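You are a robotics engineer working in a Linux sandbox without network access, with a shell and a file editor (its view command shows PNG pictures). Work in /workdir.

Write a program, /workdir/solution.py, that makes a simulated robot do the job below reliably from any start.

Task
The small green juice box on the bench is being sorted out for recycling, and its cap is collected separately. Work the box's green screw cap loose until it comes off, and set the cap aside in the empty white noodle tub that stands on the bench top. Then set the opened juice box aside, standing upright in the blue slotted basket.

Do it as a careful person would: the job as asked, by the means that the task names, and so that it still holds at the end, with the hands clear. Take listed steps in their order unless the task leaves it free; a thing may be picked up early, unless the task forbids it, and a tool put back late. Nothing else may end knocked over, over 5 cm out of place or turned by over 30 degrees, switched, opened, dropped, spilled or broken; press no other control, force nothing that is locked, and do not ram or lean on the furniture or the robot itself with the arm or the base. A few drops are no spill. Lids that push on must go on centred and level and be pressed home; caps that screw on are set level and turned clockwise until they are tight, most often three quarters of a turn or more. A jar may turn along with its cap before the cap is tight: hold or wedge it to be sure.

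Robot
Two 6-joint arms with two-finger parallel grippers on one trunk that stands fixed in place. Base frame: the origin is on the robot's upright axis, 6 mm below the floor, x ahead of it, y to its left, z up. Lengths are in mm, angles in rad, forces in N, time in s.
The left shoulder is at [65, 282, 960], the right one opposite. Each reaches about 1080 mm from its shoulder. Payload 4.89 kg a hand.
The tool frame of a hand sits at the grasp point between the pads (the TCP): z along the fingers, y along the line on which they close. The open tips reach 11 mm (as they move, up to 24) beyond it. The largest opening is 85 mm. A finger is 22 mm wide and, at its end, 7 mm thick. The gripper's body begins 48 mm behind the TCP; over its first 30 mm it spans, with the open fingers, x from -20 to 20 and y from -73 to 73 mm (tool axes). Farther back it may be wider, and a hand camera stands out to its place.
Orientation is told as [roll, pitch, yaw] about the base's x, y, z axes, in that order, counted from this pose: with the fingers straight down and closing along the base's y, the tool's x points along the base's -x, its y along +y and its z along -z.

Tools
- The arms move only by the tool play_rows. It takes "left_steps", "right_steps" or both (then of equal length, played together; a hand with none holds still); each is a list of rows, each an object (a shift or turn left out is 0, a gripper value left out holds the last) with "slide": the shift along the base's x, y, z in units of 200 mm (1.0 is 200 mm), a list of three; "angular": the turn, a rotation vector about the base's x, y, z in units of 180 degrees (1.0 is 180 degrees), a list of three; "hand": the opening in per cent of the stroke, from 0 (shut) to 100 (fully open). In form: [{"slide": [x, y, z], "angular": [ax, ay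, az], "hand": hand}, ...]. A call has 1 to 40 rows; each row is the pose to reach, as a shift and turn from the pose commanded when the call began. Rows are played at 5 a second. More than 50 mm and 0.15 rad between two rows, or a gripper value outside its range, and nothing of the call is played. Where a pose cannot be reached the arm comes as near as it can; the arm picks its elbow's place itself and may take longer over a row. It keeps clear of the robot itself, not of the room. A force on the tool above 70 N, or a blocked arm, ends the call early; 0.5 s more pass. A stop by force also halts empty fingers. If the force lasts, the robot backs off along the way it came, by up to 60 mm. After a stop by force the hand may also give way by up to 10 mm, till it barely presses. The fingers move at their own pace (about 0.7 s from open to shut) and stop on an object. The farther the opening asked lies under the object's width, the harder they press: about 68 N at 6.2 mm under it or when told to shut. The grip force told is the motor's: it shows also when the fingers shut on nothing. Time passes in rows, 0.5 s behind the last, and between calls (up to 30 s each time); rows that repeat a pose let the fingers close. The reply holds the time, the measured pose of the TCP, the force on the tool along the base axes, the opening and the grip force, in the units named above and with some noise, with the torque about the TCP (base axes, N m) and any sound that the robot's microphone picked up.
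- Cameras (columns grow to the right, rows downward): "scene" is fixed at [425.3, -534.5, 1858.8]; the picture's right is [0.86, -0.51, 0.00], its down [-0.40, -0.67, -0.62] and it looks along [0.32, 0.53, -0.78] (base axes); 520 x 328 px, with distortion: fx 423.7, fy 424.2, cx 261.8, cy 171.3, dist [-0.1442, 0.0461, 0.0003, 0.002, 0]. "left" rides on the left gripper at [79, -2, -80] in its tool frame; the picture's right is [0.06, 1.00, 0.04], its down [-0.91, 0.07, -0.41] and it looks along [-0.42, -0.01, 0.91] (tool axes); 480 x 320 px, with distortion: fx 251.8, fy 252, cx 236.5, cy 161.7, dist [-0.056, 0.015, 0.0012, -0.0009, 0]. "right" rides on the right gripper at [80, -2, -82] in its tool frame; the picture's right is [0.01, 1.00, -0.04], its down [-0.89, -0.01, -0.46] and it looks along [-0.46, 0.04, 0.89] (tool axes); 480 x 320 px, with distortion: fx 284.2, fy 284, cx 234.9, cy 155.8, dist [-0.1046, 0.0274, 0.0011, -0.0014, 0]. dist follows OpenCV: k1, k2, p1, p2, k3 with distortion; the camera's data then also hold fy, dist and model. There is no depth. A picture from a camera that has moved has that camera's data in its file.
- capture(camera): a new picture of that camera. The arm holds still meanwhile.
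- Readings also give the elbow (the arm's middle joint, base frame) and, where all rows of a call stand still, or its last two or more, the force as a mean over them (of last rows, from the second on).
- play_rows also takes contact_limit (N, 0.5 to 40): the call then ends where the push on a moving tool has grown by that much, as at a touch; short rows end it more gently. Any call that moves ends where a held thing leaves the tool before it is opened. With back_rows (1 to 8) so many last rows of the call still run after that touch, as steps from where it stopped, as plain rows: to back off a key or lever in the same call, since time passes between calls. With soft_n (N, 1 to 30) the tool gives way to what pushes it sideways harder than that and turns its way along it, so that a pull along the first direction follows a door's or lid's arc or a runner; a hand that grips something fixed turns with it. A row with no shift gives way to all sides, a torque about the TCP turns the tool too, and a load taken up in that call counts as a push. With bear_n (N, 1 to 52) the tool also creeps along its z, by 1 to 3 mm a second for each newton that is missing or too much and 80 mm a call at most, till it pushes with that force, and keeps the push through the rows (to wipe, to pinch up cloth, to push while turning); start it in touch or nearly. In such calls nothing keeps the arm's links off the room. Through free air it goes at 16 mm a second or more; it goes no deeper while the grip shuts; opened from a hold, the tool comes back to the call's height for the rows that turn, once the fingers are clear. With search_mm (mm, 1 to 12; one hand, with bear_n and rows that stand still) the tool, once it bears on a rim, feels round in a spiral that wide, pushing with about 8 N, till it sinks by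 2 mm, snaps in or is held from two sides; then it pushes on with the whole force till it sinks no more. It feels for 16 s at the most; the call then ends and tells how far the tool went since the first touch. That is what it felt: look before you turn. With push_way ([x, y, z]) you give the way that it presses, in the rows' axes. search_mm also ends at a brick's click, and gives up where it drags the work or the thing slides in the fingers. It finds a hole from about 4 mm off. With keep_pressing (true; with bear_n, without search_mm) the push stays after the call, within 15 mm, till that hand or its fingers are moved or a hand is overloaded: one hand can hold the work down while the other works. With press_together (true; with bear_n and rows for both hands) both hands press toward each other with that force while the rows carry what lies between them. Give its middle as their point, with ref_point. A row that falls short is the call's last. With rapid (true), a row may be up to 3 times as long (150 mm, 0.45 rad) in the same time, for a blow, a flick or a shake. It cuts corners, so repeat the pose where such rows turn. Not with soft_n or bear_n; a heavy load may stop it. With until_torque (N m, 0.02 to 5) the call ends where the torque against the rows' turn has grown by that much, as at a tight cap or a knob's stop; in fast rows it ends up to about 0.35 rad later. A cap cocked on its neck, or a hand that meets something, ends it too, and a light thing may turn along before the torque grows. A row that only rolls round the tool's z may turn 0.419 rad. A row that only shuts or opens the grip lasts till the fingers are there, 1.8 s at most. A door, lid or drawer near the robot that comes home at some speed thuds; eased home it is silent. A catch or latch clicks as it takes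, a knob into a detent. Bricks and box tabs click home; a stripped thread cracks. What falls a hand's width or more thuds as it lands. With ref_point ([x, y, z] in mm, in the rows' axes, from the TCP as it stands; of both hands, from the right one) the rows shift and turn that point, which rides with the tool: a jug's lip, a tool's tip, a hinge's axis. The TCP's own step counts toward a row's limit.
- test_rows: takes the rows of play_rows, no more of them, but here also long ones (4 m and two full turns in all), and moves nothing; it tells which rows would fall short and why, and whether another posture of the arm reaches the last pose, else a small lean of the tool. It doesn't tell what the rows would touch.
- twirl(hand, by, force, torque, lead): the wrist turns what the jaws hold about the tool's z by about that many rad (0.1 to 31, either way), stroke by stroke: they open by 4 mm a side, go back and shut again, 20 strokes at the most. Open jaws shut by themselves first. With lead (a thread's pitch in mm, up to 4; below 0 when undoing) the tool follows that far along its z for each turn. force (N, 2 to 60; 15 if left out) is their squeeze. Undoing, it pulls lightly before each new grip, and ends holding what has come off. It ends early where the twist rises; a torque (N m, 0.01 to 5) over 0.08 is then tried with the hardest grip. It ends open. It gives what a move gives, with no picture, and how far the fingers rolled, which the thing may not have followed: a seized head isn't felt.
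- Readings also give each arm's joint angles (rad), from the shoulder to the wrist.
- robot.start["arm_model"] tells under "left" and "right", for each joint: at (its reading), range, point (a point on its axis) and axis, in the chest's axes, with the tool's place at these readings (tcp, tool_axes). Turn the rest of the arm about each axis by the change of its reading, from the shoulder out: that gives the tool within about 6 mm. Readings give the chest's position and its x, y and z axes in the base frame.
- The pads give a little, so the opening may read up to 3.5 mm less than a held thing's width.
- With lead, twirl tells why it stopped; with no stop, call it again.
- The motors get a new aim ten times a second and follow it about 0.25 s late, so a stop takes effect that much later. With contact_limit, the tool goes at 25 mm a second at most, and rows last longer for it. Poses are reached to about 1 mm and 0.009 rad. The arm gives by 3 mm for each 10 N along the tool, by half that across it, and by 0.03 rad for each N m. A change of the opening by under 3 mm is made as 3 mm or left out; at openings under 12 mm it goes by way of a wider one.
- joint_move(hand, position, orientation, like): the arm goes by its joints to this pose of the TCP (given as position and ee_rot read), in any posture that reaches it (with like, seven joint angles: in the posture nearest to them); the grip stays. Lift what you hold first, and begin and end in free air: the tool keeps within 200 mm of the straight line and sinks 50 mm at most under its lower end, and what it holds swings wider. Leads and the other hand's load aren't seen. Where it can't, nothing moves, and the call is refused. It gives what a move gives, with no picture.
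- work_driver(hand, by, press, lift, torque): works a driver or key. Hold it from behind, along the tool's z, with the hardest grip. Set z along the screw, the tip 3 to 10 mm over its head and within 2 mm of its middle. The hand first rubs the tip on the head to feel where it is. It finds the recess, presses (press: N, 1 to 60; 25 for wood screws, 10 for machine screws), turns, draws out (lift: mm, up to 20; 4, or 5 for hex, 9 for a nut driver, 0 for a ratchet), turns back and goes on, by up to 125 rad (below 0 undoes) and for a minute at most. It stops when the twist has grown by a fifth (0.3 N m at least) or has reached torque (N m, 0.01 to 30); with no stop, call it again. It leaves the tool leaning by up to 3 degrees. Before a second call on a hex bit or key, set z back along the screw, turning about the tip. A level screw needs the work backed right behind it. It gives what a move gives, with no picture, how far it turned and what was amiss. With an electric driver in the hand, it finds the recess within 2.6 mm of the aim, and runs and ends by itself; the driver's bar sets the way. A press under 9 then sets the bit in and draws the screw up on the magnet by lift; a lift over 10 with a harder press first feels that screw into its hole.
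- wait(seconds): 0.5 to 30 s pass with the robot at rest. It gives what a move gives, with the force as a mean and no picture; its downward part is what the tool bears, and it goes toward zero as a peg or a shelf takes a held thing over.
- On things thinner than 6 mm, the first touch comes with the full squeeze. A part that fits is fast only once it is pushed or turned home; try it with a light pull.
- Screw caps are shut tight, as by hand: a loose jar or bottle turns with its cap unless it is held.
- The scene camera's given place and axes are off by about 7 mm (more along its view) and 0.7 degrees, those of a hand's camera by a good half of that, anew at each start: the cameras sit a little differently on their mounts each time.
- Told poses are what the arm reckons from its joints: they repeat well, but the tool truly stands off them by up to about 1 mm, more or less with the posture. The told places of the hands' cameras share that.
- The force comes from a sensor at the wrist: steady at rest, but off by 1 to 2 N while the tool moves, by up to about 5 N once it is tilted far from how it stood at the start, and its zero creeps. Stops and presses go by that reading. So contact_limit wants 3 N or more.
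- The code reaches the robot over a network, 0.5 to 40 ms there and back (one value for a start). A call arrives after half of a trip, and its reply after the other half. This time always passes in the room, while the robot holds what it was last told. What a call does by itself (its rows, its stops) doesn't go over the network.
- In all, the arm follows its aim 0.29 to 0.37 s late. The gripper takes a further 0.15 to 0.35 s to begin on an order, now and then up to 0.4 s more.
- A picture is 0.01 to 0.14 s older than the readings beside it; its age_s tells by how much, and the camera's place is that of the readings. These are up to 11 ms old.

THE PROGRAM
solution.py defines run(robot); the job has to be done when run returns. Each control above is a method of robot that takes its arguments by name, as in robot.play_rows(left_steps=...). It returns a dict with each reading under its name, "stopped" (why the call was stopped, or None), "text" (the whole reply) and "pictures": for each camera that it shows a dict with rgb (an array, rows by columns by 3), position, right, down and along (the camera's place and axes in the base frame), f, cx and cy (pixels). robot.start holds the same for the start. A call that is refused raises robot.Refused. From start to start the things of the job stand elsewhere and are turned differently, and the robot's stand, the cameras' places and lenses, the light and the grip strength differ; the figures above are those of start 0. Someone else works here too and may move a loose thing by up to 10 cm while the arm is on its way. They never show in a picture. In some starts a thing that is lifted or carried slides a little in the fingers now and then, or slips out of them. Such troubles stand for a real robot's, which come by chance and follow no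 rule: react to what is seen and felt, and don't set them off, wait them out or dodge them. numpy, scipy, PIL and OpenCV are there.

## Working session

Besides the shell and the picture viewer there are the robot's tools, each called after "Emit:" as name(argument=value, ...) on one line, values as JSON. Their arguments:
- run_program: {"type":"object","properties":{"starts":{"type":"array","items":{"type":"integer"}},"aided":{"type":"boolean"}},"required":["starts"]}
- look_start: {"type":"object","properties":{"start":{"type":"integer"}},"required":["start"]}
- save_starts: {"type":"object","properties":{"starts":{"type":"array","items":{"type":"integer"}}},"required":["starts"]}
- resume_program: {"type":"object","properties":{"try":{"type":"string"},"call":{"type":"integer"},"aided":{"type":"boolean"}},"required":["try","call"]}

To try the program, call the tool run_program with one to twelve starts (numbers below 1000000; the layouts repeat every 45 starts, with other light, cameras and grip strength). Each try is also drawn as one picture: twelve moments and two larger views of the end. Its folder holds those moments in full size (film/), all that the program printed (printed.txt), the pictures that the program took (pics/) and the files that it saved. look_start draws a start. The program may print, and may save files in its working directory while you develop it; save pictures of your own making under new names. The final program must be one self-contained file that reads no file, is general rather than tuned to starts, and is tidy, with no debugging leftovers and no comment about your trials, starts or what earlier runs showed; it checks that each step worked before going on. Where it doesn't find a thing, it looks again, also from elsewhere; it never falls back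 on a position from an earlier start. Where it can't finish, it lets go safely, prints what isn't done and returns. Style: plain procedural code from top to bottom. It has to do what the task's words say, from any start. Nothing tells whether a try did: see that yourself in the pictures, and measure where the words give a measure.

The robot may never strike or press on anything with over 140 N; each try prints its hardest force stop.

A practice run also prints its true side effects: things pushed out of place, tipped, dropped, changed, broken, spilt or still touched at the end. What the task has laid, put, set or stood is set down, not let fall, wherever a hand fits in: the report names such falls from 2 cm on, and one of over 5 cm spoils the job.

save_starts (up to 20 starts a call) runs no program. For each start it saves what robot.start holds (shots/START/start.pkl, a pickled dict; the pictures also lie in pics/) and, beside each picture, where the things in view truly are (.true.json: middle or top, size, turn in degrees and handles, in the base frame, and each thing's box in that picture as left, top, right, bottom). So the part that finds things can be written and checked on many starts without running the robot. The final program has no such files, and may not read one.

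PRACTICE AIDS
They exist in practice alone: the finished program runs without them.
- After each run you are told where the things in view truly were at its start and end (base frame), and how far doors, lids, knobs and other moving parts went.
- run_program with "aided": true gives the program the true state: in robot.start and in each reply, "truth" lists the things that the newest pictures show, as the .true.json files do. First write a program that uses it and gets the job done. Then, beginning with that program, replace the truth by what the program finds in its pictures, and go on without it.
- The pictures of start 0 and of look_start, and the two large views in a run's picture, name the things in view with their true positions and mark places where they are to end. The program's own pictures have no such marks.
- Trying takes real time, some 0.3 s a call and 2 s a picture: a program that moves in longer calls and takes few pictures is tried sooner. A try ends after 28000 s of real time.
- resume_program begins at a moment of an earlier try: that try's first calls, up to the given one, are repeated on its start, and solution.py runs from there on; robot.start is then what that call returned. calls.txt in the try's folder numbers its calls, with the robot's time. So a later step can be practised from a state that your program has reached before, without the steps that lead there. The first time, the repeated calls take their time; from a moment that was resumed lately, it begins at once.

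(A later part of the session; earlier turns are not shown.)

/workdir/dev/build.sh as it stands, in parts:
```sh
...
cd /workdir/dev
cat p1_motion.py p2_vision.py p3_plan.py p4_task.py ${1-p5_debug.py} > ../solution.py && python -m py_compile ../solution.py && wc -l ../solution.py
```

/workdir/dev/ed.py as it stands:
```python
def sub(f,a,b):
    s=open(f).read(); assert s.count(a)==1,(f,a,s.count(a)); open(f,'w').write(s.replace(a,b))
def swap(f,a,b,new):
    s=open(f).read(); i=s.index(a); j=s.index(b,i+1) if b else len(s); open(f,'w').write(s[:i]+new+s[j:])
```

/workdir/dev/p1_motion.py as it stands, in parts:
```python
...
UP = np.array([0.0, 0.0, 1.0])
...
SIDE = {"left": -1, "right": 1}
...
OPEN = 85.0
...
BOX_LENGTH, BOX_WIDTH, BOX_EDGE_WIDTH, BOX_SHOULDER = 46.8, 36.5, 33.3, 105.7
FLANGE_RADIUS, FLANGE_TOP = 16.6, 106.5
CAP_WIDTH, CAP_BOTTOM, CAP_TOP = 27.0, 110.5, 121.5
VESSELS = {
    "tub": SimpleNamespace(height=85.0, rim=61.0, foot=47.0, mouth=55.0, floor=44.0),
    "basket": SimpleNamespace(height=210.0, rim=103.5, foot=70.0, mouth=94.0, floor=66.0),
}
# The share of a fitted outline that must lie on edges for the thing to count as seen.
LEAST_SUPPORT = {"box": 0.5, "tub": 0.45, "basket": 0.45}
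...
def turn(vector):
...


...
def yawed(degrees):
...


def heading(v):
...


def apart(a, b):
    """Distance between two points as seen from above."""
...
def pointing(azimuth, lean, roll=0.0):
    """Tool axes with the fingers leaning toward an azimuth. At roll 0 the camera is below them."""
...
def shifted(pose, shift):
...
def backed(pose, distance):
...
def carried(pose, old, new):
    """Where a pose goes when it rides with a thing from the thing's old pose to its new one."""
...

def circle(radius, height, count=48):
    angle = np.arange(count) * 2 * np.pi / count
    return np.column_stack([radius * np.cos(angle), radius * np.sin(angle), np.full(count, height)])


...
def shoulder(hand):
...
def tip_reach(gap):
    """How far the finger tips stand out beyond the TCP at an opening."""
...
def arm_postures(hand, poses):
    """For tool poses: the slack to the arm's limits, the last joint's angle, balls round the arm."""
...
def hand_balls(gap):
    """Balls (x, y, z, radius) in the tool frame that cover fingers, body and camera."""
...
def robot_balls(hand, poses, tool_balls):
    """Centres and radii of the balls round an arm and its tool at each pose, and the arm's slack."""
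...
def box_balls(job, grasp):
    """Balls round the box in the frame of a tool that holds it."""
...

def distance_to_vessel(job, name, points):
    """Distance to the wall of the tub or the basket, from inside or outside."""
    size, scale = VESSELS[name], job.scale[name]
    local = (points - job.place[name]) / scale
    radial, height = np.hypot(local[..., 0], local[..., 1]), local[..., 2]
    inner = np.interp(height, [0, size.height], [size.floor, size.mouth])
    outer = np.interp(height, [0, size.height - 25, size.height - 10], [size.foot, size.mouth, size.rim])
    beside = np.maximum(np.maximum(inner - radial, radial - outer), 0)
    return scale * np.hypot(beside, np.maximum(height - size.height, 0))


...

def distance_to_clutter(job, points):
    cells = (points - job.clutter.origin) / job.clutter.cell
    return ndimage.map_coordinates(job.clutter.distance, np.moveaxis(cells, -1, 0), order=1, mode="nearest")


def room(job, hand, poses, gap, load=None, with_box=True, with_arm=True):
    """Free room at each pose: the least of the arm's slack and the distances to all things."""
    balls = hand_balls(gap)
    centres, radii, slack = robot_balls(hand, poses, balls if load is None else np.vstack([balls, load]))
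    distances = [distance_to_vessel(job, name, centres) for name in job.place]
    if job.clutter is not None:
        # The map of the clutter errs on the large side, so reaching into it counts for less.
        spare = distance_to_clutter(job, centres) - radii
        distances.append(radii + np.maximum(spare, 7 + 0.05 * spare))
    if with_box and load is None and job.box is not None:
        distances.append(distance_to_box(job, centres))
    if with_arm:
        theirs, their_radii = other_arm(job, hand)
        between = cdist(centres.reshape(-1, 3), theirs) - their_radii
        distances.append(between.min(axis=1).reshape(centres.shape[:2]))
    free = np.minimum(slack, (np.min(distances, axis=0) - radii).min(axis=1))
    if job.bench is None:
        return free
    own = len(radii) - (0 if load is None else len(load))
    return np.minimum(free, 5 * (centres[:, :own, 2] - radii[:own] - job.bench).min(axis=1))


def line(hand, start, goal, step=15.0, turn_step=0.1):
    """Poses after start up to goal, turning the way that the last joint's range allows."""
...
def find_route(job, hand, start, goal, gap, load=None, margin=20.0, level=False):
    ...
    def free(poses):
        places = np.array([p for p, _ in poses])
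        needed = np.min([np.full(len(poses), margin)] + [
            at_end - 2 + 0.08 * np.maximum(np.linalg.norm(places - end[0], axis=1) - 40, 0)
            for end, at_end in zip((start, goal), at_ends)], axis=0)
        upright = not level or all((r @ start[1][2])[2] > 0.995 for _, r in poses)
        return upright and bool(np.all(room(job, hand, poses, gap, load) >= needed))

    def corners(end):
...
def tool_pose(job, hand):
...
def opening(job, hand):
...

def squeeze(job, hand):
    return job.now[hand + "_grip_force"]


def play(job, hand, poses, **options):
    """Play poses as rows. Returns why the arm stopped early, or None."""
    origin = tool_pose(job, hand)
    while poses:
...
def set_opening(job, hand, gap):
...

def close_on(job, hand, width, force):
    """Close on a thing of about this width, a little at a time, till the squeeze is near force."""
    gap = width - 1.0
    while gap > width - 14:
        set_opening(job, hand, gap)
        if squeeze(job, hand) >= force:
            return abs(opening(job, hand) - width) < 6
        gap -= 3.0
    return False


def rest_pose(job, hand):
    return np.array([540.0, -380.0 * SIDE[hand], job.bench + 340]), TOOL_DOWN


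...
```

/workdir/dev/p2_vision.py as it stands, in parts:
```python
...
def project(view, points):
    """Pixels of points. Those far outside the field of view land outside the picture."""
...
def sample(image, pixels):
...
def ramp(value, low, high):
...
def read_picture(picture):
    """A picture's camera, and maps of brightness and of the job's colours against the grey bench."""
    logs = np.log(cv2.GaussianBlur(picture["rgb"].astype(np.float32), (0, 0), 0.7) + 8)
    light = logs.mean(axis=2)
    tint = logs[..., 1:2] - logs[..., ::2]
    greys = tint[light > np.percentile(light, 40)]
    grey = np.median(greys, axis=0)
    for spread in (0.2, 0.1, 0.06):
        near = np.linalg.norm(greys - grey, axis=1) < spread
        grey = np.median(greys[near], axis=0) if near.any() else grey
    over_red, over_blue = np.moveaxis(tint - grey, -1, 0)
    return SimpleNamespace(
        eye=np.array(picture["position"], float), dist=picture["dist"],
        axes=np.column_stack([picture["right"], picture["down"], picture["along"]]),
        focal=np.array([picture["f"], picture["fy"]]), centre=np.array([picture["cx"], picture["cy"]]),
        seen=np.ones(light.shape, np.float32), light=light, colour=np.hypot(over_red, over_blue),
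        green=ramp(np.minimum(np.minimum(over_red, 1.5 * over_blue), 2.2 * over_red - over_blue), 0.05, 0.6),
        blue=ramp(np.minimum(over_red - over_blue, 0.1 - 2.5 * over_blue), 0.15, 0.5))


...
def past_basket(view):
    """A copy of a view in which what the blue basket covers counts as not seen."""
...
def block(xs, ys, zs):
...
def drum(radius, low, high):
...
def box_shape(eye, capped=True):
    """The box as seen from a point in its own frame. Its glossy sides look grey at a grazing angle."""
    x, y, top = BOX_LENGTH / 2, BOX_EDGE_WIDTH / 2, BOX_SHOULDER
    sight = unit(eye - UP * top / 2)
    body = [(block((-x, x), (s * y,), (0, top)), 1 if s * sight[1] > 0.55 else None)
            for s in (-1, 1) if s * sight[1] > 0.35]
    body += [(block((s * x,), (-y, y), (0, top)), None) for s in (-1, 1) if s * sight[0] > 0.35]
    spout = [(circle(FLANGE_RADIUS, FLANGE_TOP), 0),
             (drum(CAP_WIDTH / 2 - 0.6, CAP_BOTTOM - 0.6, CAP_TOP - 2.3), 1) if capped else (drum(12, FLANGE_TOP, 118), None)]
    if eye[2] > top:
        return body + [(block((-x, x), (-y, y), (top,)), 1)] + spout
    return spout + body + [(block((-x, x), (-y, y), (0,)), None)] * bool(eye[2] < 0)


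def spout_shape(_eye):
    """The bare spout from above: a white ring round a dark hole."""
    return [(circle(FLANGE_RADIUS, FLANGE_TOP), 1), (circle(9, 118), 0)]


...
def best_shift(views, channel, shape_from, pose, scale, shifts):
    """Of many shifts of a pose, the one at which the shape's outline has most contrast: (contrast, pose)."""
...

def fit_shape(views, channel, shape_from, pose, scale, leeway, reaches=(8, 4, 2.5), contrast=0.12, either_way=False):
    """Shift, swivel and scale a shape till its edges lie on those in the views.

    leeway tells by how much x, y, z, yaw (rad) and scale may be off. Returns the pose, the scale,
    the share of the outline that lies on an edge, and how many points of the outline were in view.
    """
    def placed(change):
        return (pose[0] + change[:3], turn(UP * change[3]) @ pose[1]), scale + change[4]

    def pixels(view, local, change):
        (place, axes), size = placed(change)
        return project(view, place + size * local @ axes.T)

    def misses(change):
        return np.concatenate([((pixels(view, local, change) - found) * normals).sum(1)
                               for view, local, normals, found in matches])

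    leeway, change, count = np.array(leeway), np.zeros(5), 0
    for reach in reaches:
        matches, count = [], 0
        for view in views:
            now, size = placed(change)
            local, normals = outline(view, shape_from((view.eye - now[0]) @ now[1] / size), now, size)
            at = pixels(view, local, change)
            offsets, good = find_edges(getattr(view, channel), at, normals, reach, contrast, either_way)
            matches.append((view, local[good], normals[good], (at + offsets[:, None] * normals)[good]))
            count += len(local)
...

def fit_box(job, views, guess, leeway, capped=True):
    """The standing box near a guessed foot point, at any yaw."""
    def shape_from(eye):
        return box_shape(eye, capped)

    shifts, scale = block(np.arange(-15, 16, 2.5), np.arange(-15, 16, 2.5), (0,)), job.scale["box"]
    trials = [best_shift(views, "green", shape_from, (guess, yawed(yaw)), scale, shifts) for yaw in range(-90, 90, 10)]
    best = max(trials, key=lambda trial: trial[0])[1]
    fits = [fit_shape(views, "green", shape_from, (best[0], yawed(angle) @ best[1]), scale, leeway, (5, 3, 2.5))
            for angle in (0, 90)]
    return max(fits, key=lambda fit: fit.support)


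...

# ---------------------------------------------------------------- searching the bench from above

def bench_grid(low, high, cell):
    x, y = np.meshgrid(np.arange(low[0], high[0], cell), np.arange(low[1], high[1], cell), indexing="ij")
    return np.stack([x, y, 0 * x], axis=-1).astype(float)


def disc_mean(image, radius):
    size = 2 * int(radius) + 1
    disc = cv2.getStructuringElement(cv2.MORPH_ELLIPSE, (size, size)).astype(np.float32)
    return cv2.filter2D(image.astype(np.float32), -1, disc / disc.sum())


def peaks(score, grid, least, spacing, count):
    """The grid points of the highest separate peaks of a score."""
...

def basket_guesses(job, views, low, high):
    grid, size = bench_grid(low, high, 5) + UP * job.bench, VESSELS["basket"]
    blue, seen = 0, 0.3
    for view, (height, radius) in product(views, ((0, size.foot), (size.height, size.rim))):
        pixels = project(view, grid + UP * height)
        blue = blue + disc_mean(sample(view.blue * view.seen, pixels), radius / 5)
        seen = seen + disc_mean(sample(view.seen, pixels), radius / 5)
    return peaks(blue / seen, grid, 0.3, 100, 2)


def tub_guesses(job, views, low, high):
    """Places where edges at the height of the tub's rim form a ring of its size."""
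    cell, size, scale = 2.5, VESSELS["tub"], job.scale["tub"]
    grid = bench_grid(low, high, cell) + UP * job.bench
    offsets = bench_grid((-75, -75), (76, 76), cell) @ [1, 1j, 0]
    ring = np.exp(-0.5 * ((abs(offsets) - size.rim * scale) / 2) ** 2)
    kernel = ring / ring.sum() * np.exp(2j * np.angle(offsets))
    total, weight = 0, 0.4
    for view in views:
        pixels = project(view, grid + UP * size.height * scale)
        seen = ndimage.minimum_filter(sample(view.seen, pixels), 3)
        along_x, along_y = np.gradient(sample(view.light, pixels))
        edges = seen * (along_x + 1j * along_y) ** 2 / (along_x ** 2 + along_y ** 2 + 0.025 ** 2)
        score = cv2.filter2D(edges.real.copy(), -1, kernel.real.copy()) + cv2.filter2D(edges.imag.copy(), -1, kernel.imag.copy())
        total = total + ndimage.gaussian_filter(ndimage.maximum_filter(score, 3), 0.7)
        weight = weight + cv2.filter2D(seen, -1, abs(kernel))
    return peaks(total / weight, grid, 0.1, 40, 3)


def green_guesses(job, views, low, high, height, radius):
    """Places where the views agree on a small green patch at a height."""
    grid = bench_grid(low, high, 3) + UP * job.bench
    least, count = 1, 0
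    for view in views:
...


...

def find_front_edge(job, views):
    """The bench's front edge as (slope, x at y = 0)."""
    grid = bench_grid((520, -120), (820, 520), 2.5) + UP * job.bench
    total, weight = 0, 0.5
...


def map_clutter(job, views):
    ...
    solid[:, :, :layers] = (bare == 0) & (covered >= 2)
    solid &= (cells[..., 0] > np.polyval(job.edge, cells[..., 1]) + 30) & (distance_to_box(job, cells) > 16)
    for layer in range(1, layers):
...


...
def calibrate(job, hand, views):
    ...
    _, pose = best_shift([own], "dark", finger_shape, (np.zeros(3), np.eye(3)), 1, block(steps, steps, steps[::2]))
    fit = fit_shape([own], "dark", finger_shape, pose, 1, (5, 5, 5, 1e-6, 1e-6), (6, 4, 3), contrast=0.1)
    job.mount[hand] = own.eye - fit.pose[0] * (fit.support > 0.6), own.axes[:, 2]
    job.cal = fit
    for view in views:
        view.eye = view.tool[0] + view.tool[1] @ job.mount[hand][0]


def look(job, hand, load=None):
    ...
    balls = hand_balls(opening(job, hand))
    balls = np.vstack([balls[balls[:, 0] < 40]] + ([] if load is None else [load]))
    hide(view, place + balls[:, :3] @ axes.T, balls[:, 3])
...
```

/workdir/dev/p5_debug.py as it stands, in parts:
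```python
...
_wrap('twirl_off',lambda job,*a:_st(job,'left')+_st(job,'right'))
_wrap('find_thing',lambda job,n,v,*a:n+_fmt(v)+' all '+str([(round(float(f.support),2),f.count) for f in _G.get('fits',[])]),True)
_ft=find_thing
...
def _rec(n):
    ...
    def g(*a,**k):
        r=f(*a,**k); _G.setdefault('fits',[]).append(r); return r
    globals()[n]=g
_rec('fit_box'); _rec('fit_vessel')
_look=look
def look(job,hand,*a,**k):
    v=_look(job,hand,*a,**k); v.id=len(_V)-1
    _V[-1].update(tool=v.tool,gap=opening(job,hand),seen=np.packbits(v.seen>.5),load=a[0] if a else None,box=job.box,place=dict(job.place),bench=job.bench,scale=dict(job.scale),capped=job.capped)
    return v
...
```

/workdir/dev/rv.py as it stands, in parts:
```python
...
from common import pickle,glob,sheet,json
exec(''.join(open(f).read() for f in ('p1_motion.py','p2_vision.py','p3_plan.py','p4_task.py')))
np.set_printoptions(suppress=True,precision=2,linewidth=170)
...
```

View /workdir/view/b.png

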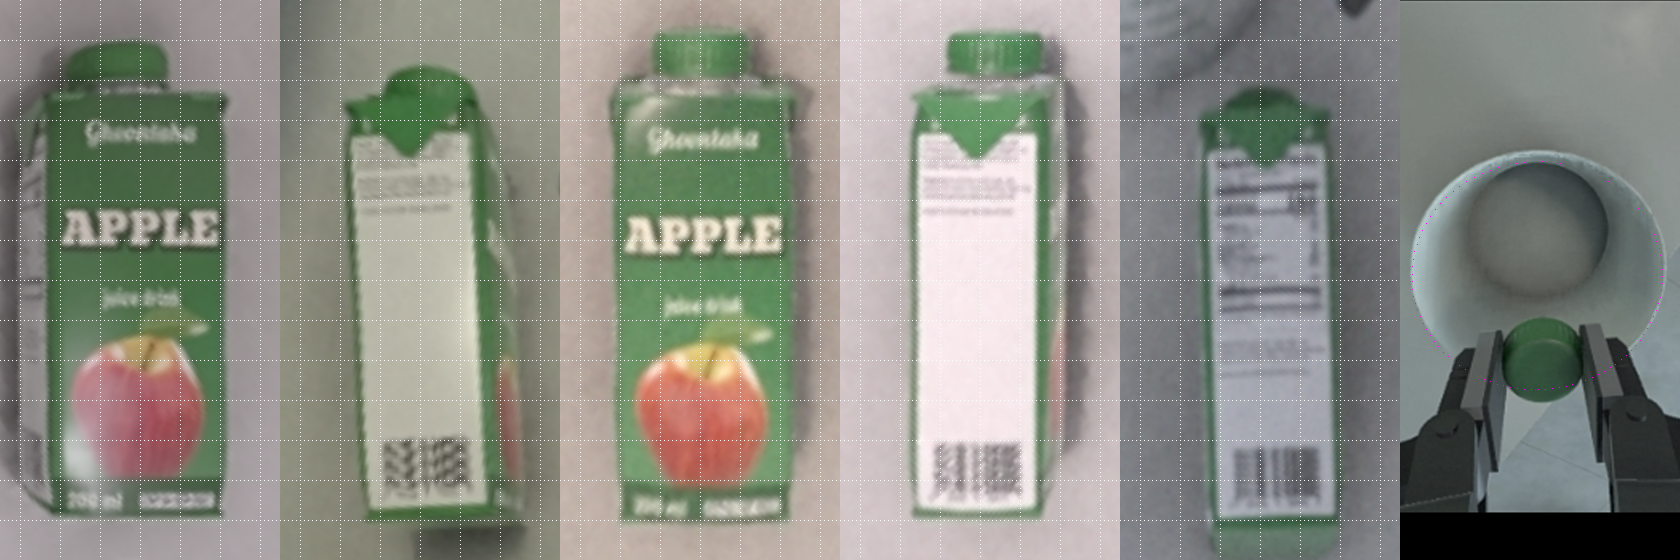

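```bash
cd /workdir/dev && mkdir -p old && cp p*.py old/ && sed -i -E 's/job\.box\b/job.pose["box"]/g; s/job\.place\[([^]]*)\]/job.pose[\1][0]/g' p1_motion.py p2_vision.py p3_plan.py && python - <<'E'
from ed import *
f='p1_motion.py'
sub(f,'for name in job.place]','for name in VESSELS if name in job.pose]')
sub(f,'job.pose["box"] is not None:','"box" in job.pose:')
sub(f,'''    free = np.minimum(slack, (np.min(distances, axis=0) - radii).min(axis=1))
    if job.bench is None:
        return free
''','''    free = np.minimum(slack, (np.min(distances, axis=0) - radii).min(axis=1))
''')
sub(f,'FLANGE_RADIUS, FLANGE_TOP = 16.6, 106.5\n','FLANGE_RADIUS, FLANGE_TOP, NECK_WIDTH, NECK_TOP = 16.6, 106.5, 24.0, 118.0\n')
swap(f,'# The share of a fitted outline','\n\n\n# ----','''# The share of a fitted outline that must lie on edges for a thing to count as seen: from afar, close by.
GLIMPSED, SEEN = 0.36, 0.56''')
sub(f,'''def circle(''','''def upright(pose):
    return pose[1][2, 2] > 0.9


def circle(''')
sub(f,'''        upright = not level or all((r @ start[1][2])[2] > 0.995 for _, r in poses)
        return upright and bool''','''        untilted = not level or all((r @ start[1][2])[2] > 0.995 for _, r in poses)
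        return untilted and bool''')
sub(f,'''def distance_to_vessel(''','''def supposing(job, **poses):
    """A copy of the job in which some things stand elsewhere, or are left out if given as None."""
    moved = {name: pose for name, pose in {**job.pose, **poses}.items() if pose is not None}
    return SimpleNamespace(**{**vars(job), "pose": moved})


def distance_to_vessel(''')
sub(f,'''def distance_to_clutter(''','''def distance_to_edge(job, points):
    return points[..., 0] - np.polyval(job.edge, points[..., 1])


def distance_to_clutter(''')
sub(f,'''def squeeze(job, hand):
    return job.now[hand + "_grip_force"]
''','''def squeeze(job, hand):
    return job.now[hand + "_grip_force"]


def holds(job, hand, width):
    return squeeze(job, hand) > 5 and abs(opening(job, hand) - width) < 6
''')
swap(f,'def close_on','def rest_pose','''def close_on(job, hand, width, force):
    """Close on a thing of about this width, a little at a time, till the squeeze has reached force."""
    set_opening(job, hand, width + 1)
    for gap in width - np.arange(3.5, 13, 3):
        set_opening(job, hand, gap)
        if squeeze(job, hand) >= force:
            break
    return holds(job, hand, width)


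''')

f='p2_vision.py'
sub(f,'''        blue=ramp(np.minimum(over_red - over_blue, 0.1 - 2.5 * over_blue), 0.15, 0.5))''','''        blue=ramp(np.minimum(over_red - over_blue, 0.1 - 2.5 * over_blue), 0.15, 0.5), red=ramp(-over_red, 0.12, 0.4))''')
sub(f,'''    spout = [(circle(FLANGE_RADIUS, FLANGE_TOP), 0),
             (drum(CAP_WIDTH / 2 - 0.6, CAP_BOTTOM - 0.6, CAP_TOP - 2.3), 1) if capped else (drum(12, FLANGE_TOP, 118), None)]
''','''    cap, neck = drum(CAP_WIDTH / 2 - 0.6, CAP_BOTTOM - 0.6, CAP_TOP - 2.3), drum(NECK_WIDTH / 2, FLANGE_TOP, NECK_TOP)
    spout = [(circle(FLANGE_RADIUS, FLANGE_TOP), 0), (cap, 1) if capped else (neck, None)]
''')
sub(f,'''(circle(9, 118), 0)]
''','''(circle(NECK_WIDTH / 2 - 3, NECK_TOP), 0)]


def front_shape(_eye):
    """The box's broad face: green, with a red apple near the foot."""
    y = BOX_WIDTH / 2
    return [(block((-21.5, 21.5), (y - 1,), (0, BOX_SHOULDER)), 1), (circle(17, y)[:, [0, 2, 1]] + UP * 27, 0)]


def label_shape(_eye):
    """The box's narrow face: a white label, with a green ear folded over its top."""
    x = BOX_LENGTH / 2 - 1
    return [(block((x,), (-14.5, 14.5), (3, 96.5)), 1), (np.array([[x, -16, 107], [x, 16, 107], [x, 0, 90]]), 0)]


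def cap_shape(_eye):
    return [(drum(CAP_WIDTH / 2 - 0.6, 0.5, CAP_TOP - CAP_BOTTOM - 1.5), 1)]
''')
swap(f,'def fit_box','# ---------------------------------------------------------------- searching','''def fit_near(views, channel, shape_from, poses, scale, span, leeway):
    """Fit a shape, starting from the one of several poses that looks best after a shift within span."""
    shifts = block(np.arange(-span, span + 1, 2.5), np.arange(-span, span + 1, 2.5), (0,))
    trials = [best_shift(views, channel, shape_from, pose, scale, shifts) for pose in poses]
    return fit_shape(views, channel, shape_from, max(trials, key=lambda trial: trial[0])[1], scale, leeway)


def fit_standing_box(job, views, foot, leeway):
    def shape_from(eye):
        return box_shape(eye, job.capped)

    poses, scale = [(foot, yawed(yaw)) for yaw in range(-90, 90, 10)], job.scale["box"]
    fit = fit_near(views, "green", shape_from, poses, scale, 15, leeway)
    crosswise = fit_near(views, "green", shape_from, [(fit.pose[0], yawed(90) @ fit.pose[1])], scale, 7.5, leeway)
    return fit if fit.support > crosswise.support else crosswise


def fit_lying_box(job, views, area, leeway):
    """Fits of a box that lies on either kind of face, tried at each red apple and each green ear."""
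    fits, scale = [], job.scale["box"]
    for colour, mark, radius, channel, shape_from, axes in (
            ("red", (0, BOX_WIDTH / 2, 27), 13, "green", front_shape, turn([np.pi / 2, 0, 0])),
            ("green", (BOX_LENGTH / 2, 0, 103), 7, "light", label_shape, turn([0, -np.pi / 2, 0]))):
        mark = scale * axes @ mark
        for guess in patch_guesses(views, colour, area, 2 * mark[2], radius):
            poses = [(guess + UP * 2 * mark[2] - yawed(yaw) @ mark, yawed(yaw) @ axes) for yaw in range(0, 360, 5)]
            fits.append(fit_near(views, channel, shape_from, poses, scale, 12.5, leeway))
    return fits


def fit_tub(job, views, foot, leeway):
    """The tub's rim may be lighter or darker than the bench, and the edge of its floor runs close by."""
    fits = [fit_shape(views, "light", tub_shape, (foot + shift, np.eye(3)), job.scale["tub"], leeway, 0.03, True)
            for shift in circle(4, 0, 4)]
    return max(fits, key=lambda fit: fit.support)


''')
sub(f,'leeway, reaches=(8, 4, 2.5), contrast=0.12, either_way=False)','leeway, contrast=0.12, either_way=False)')
sub(f,'for reach in reaches:','for reach in (6, 3.5, 2.5):')
sub(f,'(5, 5, 5, 1e-6, 1e-6), (6, 4, 3), contrast=0.1)','(5, 5, 5, 0, 0), contrast=0.1)')
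sub(f,'leeway, change, count = np.array(leeway), np.zeros(5), 0','leeway, change, count = np.maximum(leeway, 1e-6), np.zeros(5), 0')
sub(f,'    job.cal = fit\n','')
swap(f,'def bench_grid','def disc_mean','''def bench_grid(area, cell):
    """Points that cover a level rectangle, given by its two corners."""
    low, high = area
    x, y = np.meshgrid(np.arange(low[0], high[0], cell), np.arange(low[1], high[1], cell), indexing="ij")
    return np.stack([x, y, np.full(x.shape, low[2])], axis=-1).astype(float)


''')
sub(f,'''def basket_guesses(job, views, low, high):
    grid, size = bench_grid(low, high, 5) + UP * job.bench, VESSELS["basket"]''','''def basket_guesses(views, area):
    """Places where both the foot and the mouth of a basket would look blue."""
    grid, size = bench_grid(area, 5), VESSELS["basket"]''')
sub(f,'''        blue = blue + disc_mean(sample(view.blue * view.seen, pixels), radius / 5)''','''        blue = blue + disc_mean(sample((disc_mean(view.blue, 3) > 0.15) * view.seen, pixels), radius / 5)''')
sub(f,'def tub_guesses(job, views, low, high):','def tub_guesses(job, views, area):')
sub(f,'''    grid = bench_grid(low, high, cell) + UP * job.bench
    offsets = bench_grid((-75, -75), (76, 76), cell) @ [1, 1j, 0]''','''    grid, offsets = bench_grid(area, cell), bench_grid(((-75, -75, 0), (76, 76, 0)), cell) @ [1, 1j, 0]''')
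sub(f,'''        score = cv2.filter2D(edges.real.copy(), -1, kernel.real.copy()) + cv2.filter2D(edges.imag.copy(), -1, kernel.imag.copy())''','''        score = sum(cv2.filter2D(part(edges).copy(), -1, part(kernel).copy()) for part in (np.real, np.imag))''')
swap(f,'def green_guesses','def find_front_edge','''def patch_guesses(views, colour, area, height, radius):
    """Places where the views agree on a small patch of a colour at a height."""
    grid = bench_grid(area, 3)
    least, count = 1, 0
    for view in views:
        pixels = project(view, grid + UP * height)
        seen = disc_mean(sample(view.seen, pixels), radius / 3) > 0.8
        least = np.minimum(least, np.where(seen, disc_mean(sample(getattr(view, colour), pixels), radius / 3), 1))
        count = count + seen
    least = least * np.minimum(count / min(len(views), 2), 1) ** 0.5
    return peaks(least - disc_mean(least, radius), grid, 0.1, 2 * radius, 5)


def find_thing(job, name, views, area, leeway, least):
    """The best fit of a thing inside a rectangle of the bench, or None if its support is under least."""
    def fit_round(channel, shape_from, guesses, span):
        return [fit_near(views, channel, shape_from, [(foot, np.eye(3))], job.scale[name], span, leeway)
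                for foot in guesses]

    def merit(fit):
        return fit.support * fit.count / (fit.count + 30)

    if name != "basket":
        views = [past_basket(view) for view in views]
    if name == "basket":
        fits = fit_round("blue", basket_shape, basket_guesses(views, area), 40)
    elif name == "tub":
        fits = [fit_tub(job, views, foot, leeway) for foot in tub_guesses(job, views, area)]
    elif name == "cap":
        fits = sorted(fit_round("green", cap_shape, patch_guesses(views, "green", area, 8, 10), 10), key=merit)[::-1]
    else:
        feet = patch_guesses(views, "green", area, FLANGE_TOP * job.scale["box"], 20)
        fits = [fit_standing_box(job, views, foot, leeway) for foot in feet]
        if max(map(merit, fits), default=0) < least + 0.1:
            fits += fit_lying_box(job, views, area, leeway)
        fits.sort(key=merit, reverse=True)
    return next((fit for fit in fits if fit.count > 20 and fit.support > least), None)


''')
sub(f,'bench_grid((520, -120), (820, 520), 2.5) + UP * job.bench','bench_grid(((520, -120, job.bench), (820, 520, job.bench)), 2.5)')
sub(f,'''    known.append(job.pose["box"][0] + block((-36, 36), (-32, 32), (-3, 125)) @ job.pose["box"][1].T)
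''','''    foot, axes = job.pose["box"]
    known.append(foot + block((-36, 36), (-32, 32), (-3, 125)) @ axes.T)
''')
sub(f,'(cells[..., 0] > np.polyval(job.edge, cells[..., 1]) + 30)','(distance_to_edge(job, cells) > 30)')

f='p5_debug.py'
sub(f,"box=job.box,place=dict(job.place)","pose=dict(job.pose)")
sub(f,"r=f(*a,**k); _G.setdefault('fits',[]).append(r); return r","r=f(*a,**k); _G.setdefault('fits',[]).append(r); return r")
sub(f,"_rec('fit_box'); _rec('fit_vessel')","_rec('fit_near'); _rec('fit_tub')")
sub(f,"[(round(float(f.support),2),f.count) for f in _G.get('fits',[])]","sorted([(round(float(f.support),2),f.count) for f in _G.get('fits',[])])[::-1][:4]")
E
cat > p3_plan.py <<'E'


# ---------------------------------------------------------------- choosing poses and grasps

def grasp_room(job, hand, poses, gap):
    """The least room along the poses of a grasp, not counting the box or the other arm."""
    return room(supposing(job, box=None), hand, poses, gap, with_arm=False).min()


def view_pairs(job, hand, target, distance):
    """Pairs of poses, side by side, from which a hand's camera looks down on a point; best first."""
    eye, along = job.mount[hand]
    outward, now = heading(target - shoulder(hand)), tool_pose(job, hand)
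    options = []
    for stretch, lean, angle, roll in product((1, 1.25, 1.55, 1.9), (0, 15, 30, 45), range(-100, 101, 20), (0, 180)):
        axes, far = pointing(outward + angle, lean, roll), distance * stretch
        sight = axes @ along
        pair = [(target - far * sight - axes @ eye + s * 0.2 * far * axes[:, 1], axes) for s in (-1, 1)]
        slant = np.degrees(np.arccos(min(-sight[2], 1)))
        if slant < 50 and room(job, hand, pair, OPEN, with_arm=False).min() > 22:
            rays = np.concatenate([np.linspace(target, p + axes @ eye, 24) for p, _ in pair])
            hidden = 1 - ramp(distance_to_vessel(job, "basket", rays).min(), 0, 30)
            twist = np.ptp(arm_postures(hand, [now, pair[0]])[1])
            options.append((max(slant, 22) + 40 * stretch + 4 * twist + 150 * hidden, pair))
    return sorted(options, key=lambda option: option[0])


def box_sides(job, box):
    """The four ways to come at a standing box: (azimuth, width between the fingers), broad faces first."""
    yaw, scale = heading(box[1][:, 0]), job.scale["box"]
    return [(yaw + angle, width * scale)
            for angle, width in ((0, BOX_WIDTH), (180, BOX_WIDTH), (90, BOX_LENGTH), (270, BOX_LENGTH))]


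def spout_point(job, box):
    """How far down the finger tips may go on the box's cap, or on its bare neck."""
    return box[0] + UP * ((CAP_BOTTOM + 2 if job.capped else FLANGE_TOP + 3) * job.scale["box"])


def tip_grasp(point, axes):
    """The pose with these axes in which the pads close on a cap and reach down just to a point."""
    lean = np.arccos(np.clip(-axes[2, 2], -1, 1))
    low_side = -np.sign(axes[2, 0]) * axes[:, 0]
    toward_corner = 9.0 * min(1.0, lean / 0.8)
    tips = point + UP * (9.0 - toward_corner) * np.sin(lean) - toward_corner * low_side
    return tips - tip_reach(CAP_WIDTH) * axes[:, 2], axes


def plan_unscrewing(job, box, margin):
    """The left hand's pose on the cap, the right hand's low grasp from the side and its width; or None."""
    outward, point = heading(box[0] - shoulder("left")), spout_point(job, box)
    for first in outward + np.array([-50, -30, -70, -10, -90, 10, -110, 30, -130]):
        stroke = [tip_grasp(point, pointing(first + angle, 0)) for angle in range(-10, 171, 20)]
        stroke += [backed(stroke[0], 45), backed(stroke[-1], 45)]
        if grasp_room(job, "left", stroke, 42) >= margin:
            break
    else:
        return None
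    swept, swept_radii, _ = robot_balls("left", stroke, hand_balls(42))
    for azimuth, width in box_sides(job, box):
        hold = backed((box[0] + UP * 53, pointing(azimuth, 62)), 12)
        way = [backed(hold, distance) for distance in (0, 25, 50, 75)]
        if grasp_room(job, "right", way, width + 30) >= margin:
            centres, radii, _ = robot_balls("right", [hold], np.empty((0, 4)))
            if min((cdist(balls, centres[0]) - radii - swept_radii[:, None]).min() for balls in swept) >= 25 + margin:
                return tip_grasp(point, pointing(first, 0)), hold, width
    return None


def plan_landing(job, box, grasp, width):
    """The roomiest way to stand a held box in the basket: (room, pose over the rim, pose at the floor)."""
    centre, load = job.pose["basket"][0], box_balls(supposing(job, box=box), grasp)
    outward = heading(centre - shoulder("right"))
    height = VESSELS["basket"].height * job.scale["basket"] + 28
    own_roll = arm_postures("right", [grasp])[1][0]
    best = (-np.inf, None, None)
    for azimuth, offset in product(outward + np.array([-35, -22, 5, 18, 35]), (0, 8, 16, 22)):
        ahead = yawed(azimuth)[:, 0]
        swivel = (azimuth - heading(grasp[1][:, 2]) + 180) % 360 - 180
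        floor = carried(grasp, box, (centre + offset * ahead + UP * 4, yawed(swivel) @ box[1]))
        if abs(arm_postures("right", [floor])[1][0] - own_roll + np.radians(swivel)) > np.pi:
            continue
        if room(job, "right", [floor], width + 12, load, with_arm=False)[0] <= best[0]:
            continue
        for pull in (0, 25, 50):
            over = shifted(floor, UP * height - pull * ahead)
            free = room(job, "right", [over] + line("right", over, floor), width + 12, load, with_arm=False).min()
            if free > best[0] + 0.5:
                best = (free, over, floor)
    return best


def plan_lift(job, box, margin):
    """The right hand's grasp from above with which the box fits into the basket: (pose, width) or None."""
    options = []
    for (azimuth, width), lean in product(box_sides(job, box), (12, 17, 22, 27)):
        grasp = box[0] + UP * (BOX_SHOULDER * job.scale["box"] - 14), pointing(azimuth, lean, 180)
        grasp = shifted(grasp, -2 * yawed(azimuth)[:, 0])
        way = [backed(grasp, distance) for distance in (0, 30, 60, 90)] + [shifted(grasp, UP * 40)]
        if grasp_room(job, "right", way, width + 24) >= margin:
            options.append((min(plan_landing(job, box, grasp, width)[0], 14) - 0.3 * (width - BOX_WIDTH), grasp, width))
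    merit, grasp, width = max(options, key=lambda option: option[0], default=(0, None, None))
    return (grasp, width) if merit > 0 else None


def workable(job, box, margin):
    """Whether a box placed so can be unscrewed, if that is still to do, and lifted into the basket."""
    return bool(upright(box) and (not job.capped or plan_unscrewing(job, box, margin)) and plan_lift(job, box, margin))


def rank_grasps(job, grasps, gap):
    """Those of some grasps (hand, pose) that have room, the roomiest and most upright first."""
    options = []
    for hand, grasp in grasps:
        way = [grasp, backed(grasp, 30), backed(grasp, 60), shifted(grasp, UP * 15)]
        free = room(job, hand, way, gap, with_arm=False).min()
        if free > 5:
            lean, twist = np.arccos(min(-grasp[1][2, 2], 1)), abs(arm_postures(hand, [grasp])[1][0])
            options.append((min(free, 22) + 6 * (free > 8) - 11 * lean - 0.7 * twist, hand, grasp))
    return [option[1:] for option in sorted(options, key=lambda option: -option[0])]


def tip_grasps(point, hands):
    return [(hand, tip_grasp(point, pointing(heading(point - shoulder(hand)) + angle, lean, roll)))
            for hand, lean, roll, angle in product(hands, range(0, 61, 10), (0, 180), range(-180, 180, 10))]


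def box_grasps(job):
    """The ways to pick the box up, best first, and the width between the fingers."""
    (foot, axes), scale = job.pose["box"], job.scale["box"]
    if upright(job.pose["box"]):
        grasps, width = tip_grasps(spout_point(job, job.pose["box"]), SIDE), CAP_WIDTH if job.capped else NECK_WIDTH
    else:
        width, height = (BOX_LENGTH, 31) if abs(axes[2, 1]) > 0.7 else (BOX_WIDTH, 39)
        middle = np.append((foot + 57 * scale * axes[:, 2])[:2], job.bench + height)
        grasps = [(hand, (middle, pointing(heading(-axes[:, 2]), lean, roll)))
                  for hand, lean, roll in product(SIDE, (-30, -15, 0, 12, 20, 30, 40), (0, 180))]
    return rank_grasps(supposing(job, box=None), grasps, width * scale + 18), width * scale


def free_spots(job, near):
    """Places on the bare bench, inside its edge and left of the basket, nearest to a point first."""
    spots = np.array([(np.polyval(job.edge, y) + depth, y, job.bench)
                      for depth in range(60, 261, 25) for y in range(-150, 301, 25)])
    clear = distance_to_clutter(job, spots + UP * 20) > 60
    for centre, distance in ((job.pose["tub"][0], 110), (job.pose["basket"][0], 180)):
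        clear &= np.linalg.norm((spots - centre)[:, :2], axis=1) > distance
    clear &= spots[:, 1] > job.pose["basket"][0][1]
    return sorted(spots[clear], key=lambda spot: apart(spot, near) - 2 * min(distance_to_edge(job, spot), 135))


def plan_move(job, poses_at, suits):
    """How to carry the box to a free spot, in one of the poses there that suits: (hand, grasp, width, goal)."""
    box, (grasps, width) = job.pose["box"], box_grasps(job)
    for margin, choice in ((24, 6), (17, 40)):
        for goal in (pose for spot in free_spots(job, box[0]) for pose in poses_at(spot) if grasps):
            for hand, grasp in grasps[:choice]:
                release = carried(grasp, box, goal)
                slack, rolls, _ = arm_postures(hand, [grasp, release])
                if slack[1] < 12 or (upright(box) and abs(rolls[1] - rolls[0]) > 2.6):
                    continue
                if grasp_room(job, hand, [release, backed(release, 50), shifted(release, UP * 40)], width + 18) >= 12:
                    if suits(goal, margin):
                        return hand, grasp, width, goal
                    break
    return None


def plan_better_place(job):
    """A move after which the box stands workable, or else after which it can at least be stood up."""
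    axes = job.pose["box"][1]

    def standing(spot):
        if upright(job.pose["box"]):
            return [(spot, yawed(swivel) @ axes) for swivel in (0, 25, -25, 50, -50, 80, -80)]
        return [(spot, yawed(yaw)) for yaw in range(0, 360, 20)]

    def foot_outward(spot):
        swivelled = yawed(180 - heading(axes[:, 2])) @ axes
        return [(np.append(spot[:2] + [57, 0], job.pose["box"][0][2]), swivelled)]

    plan = plan_move(job, standing, lambda goal, margin: workable(job, goal, margin))
    if plan or upright(job.pose["box"]):
        return plan
    return plan_move(job, standing, lambda *_: True) or plan_move(job, foot_outward, lambda *_: True)


def plan_drop(job):
    """The left hand's deepest pose in the tub at which its fingers can still open."""
    rim = job.pose["tub"][0] + UP * VESSELS["tub"].height * job.scale["tub"]
    depth = 41.5 + 110 * (job.scale["tub"] - 1)
    outward, now = heading(rim - shoulder("left")), tool_pose(job, "left")

    def merit(pose):
        way = [backed(pose, distance) for distance in (0, 40, 80, 125)]
        free = room(supposing(job, tub=None), "left", way, 34, with_arm=False).min()
        return min(free, 25) - 0.1 * np.ptp(arm_postures("left", [now, pose])[1]) - 300 * pose[1][2, 2]

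    options = [pointing(outward + angle, lean, roll)
               for lean, angle, roll in product((0, 6, 12), range(-180, 180, 15), (0, 180))]
    return max(((rim + depth * axes[:, 2], axes) for axes in options), key=merit)


def plan_rise(job, low, over, load):
    """Where to raise the box to the basket's rim: over bare bench, well inside its edge."""
    spots = [low[0]] + list(job.pose["basket"][0] + circle(200, 0, 36))

    def merit(pose):
        top = shifted(pose, UP * (over[0][2] - low[0][2]))
        way = [pose] + line("right", pose, top, 50) + line("right", top, over, 50)
        free = room(job, "right", way, opening(job, "right"), load, with_arm=False).min()
        return 20 * min(free, 20) + min(distance_to_edge(job, pose[0]), 150) - 0.3 * apart(pose[0], low[0])

    return max(((np.append(spot[:2], low[0][2]), axes) for spot, axes in product(spots, (low[1], over[1]))), key=merit)
E
python - <<'E'
from ed import *
f='p1_motion.py'
sub(f,'load=None, with_box=True, with_arm=True','load=None, with_arm=True')
sub(f,'if with_box and load is None','if load is None')
E
grep -h "STOP.*twirl it" ../runs/011*/log.txt | cut -c1-100 | head -12; grep -h -A1 "twirl" ../runs/011_start7/calls.txt
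```

```text
      STOP #53 twirl it has come off its thread and is still held -6.004 1.777
      STOP #54 twirl it has come off its thread and is still held -6.004 1.815
      STOP #55 twirl it has come off its thread and is still held -6.004 1.796
      STOP #54 twirl it has come off its thread and is still held -6.004 1.995
      STOP #53 twirl it has come off its thread and is still held -6.004 1.808
      STOP #37 twirl it has come off its thread and is still held -6.004 1.841
      STOP #37 twirl it has come off its thread and is still held -6.004 1.836
      STOP #54 twirl it has come off its thread and is still held -6.004 1.777
      STOP #37 twirl it has come off its thread and is still held -6.004 1.813
      STOP #55 twirl it has come off its thread and is still held -6.004 1.768
37 84.0 s twirl
38 86.3 s play_rows
```

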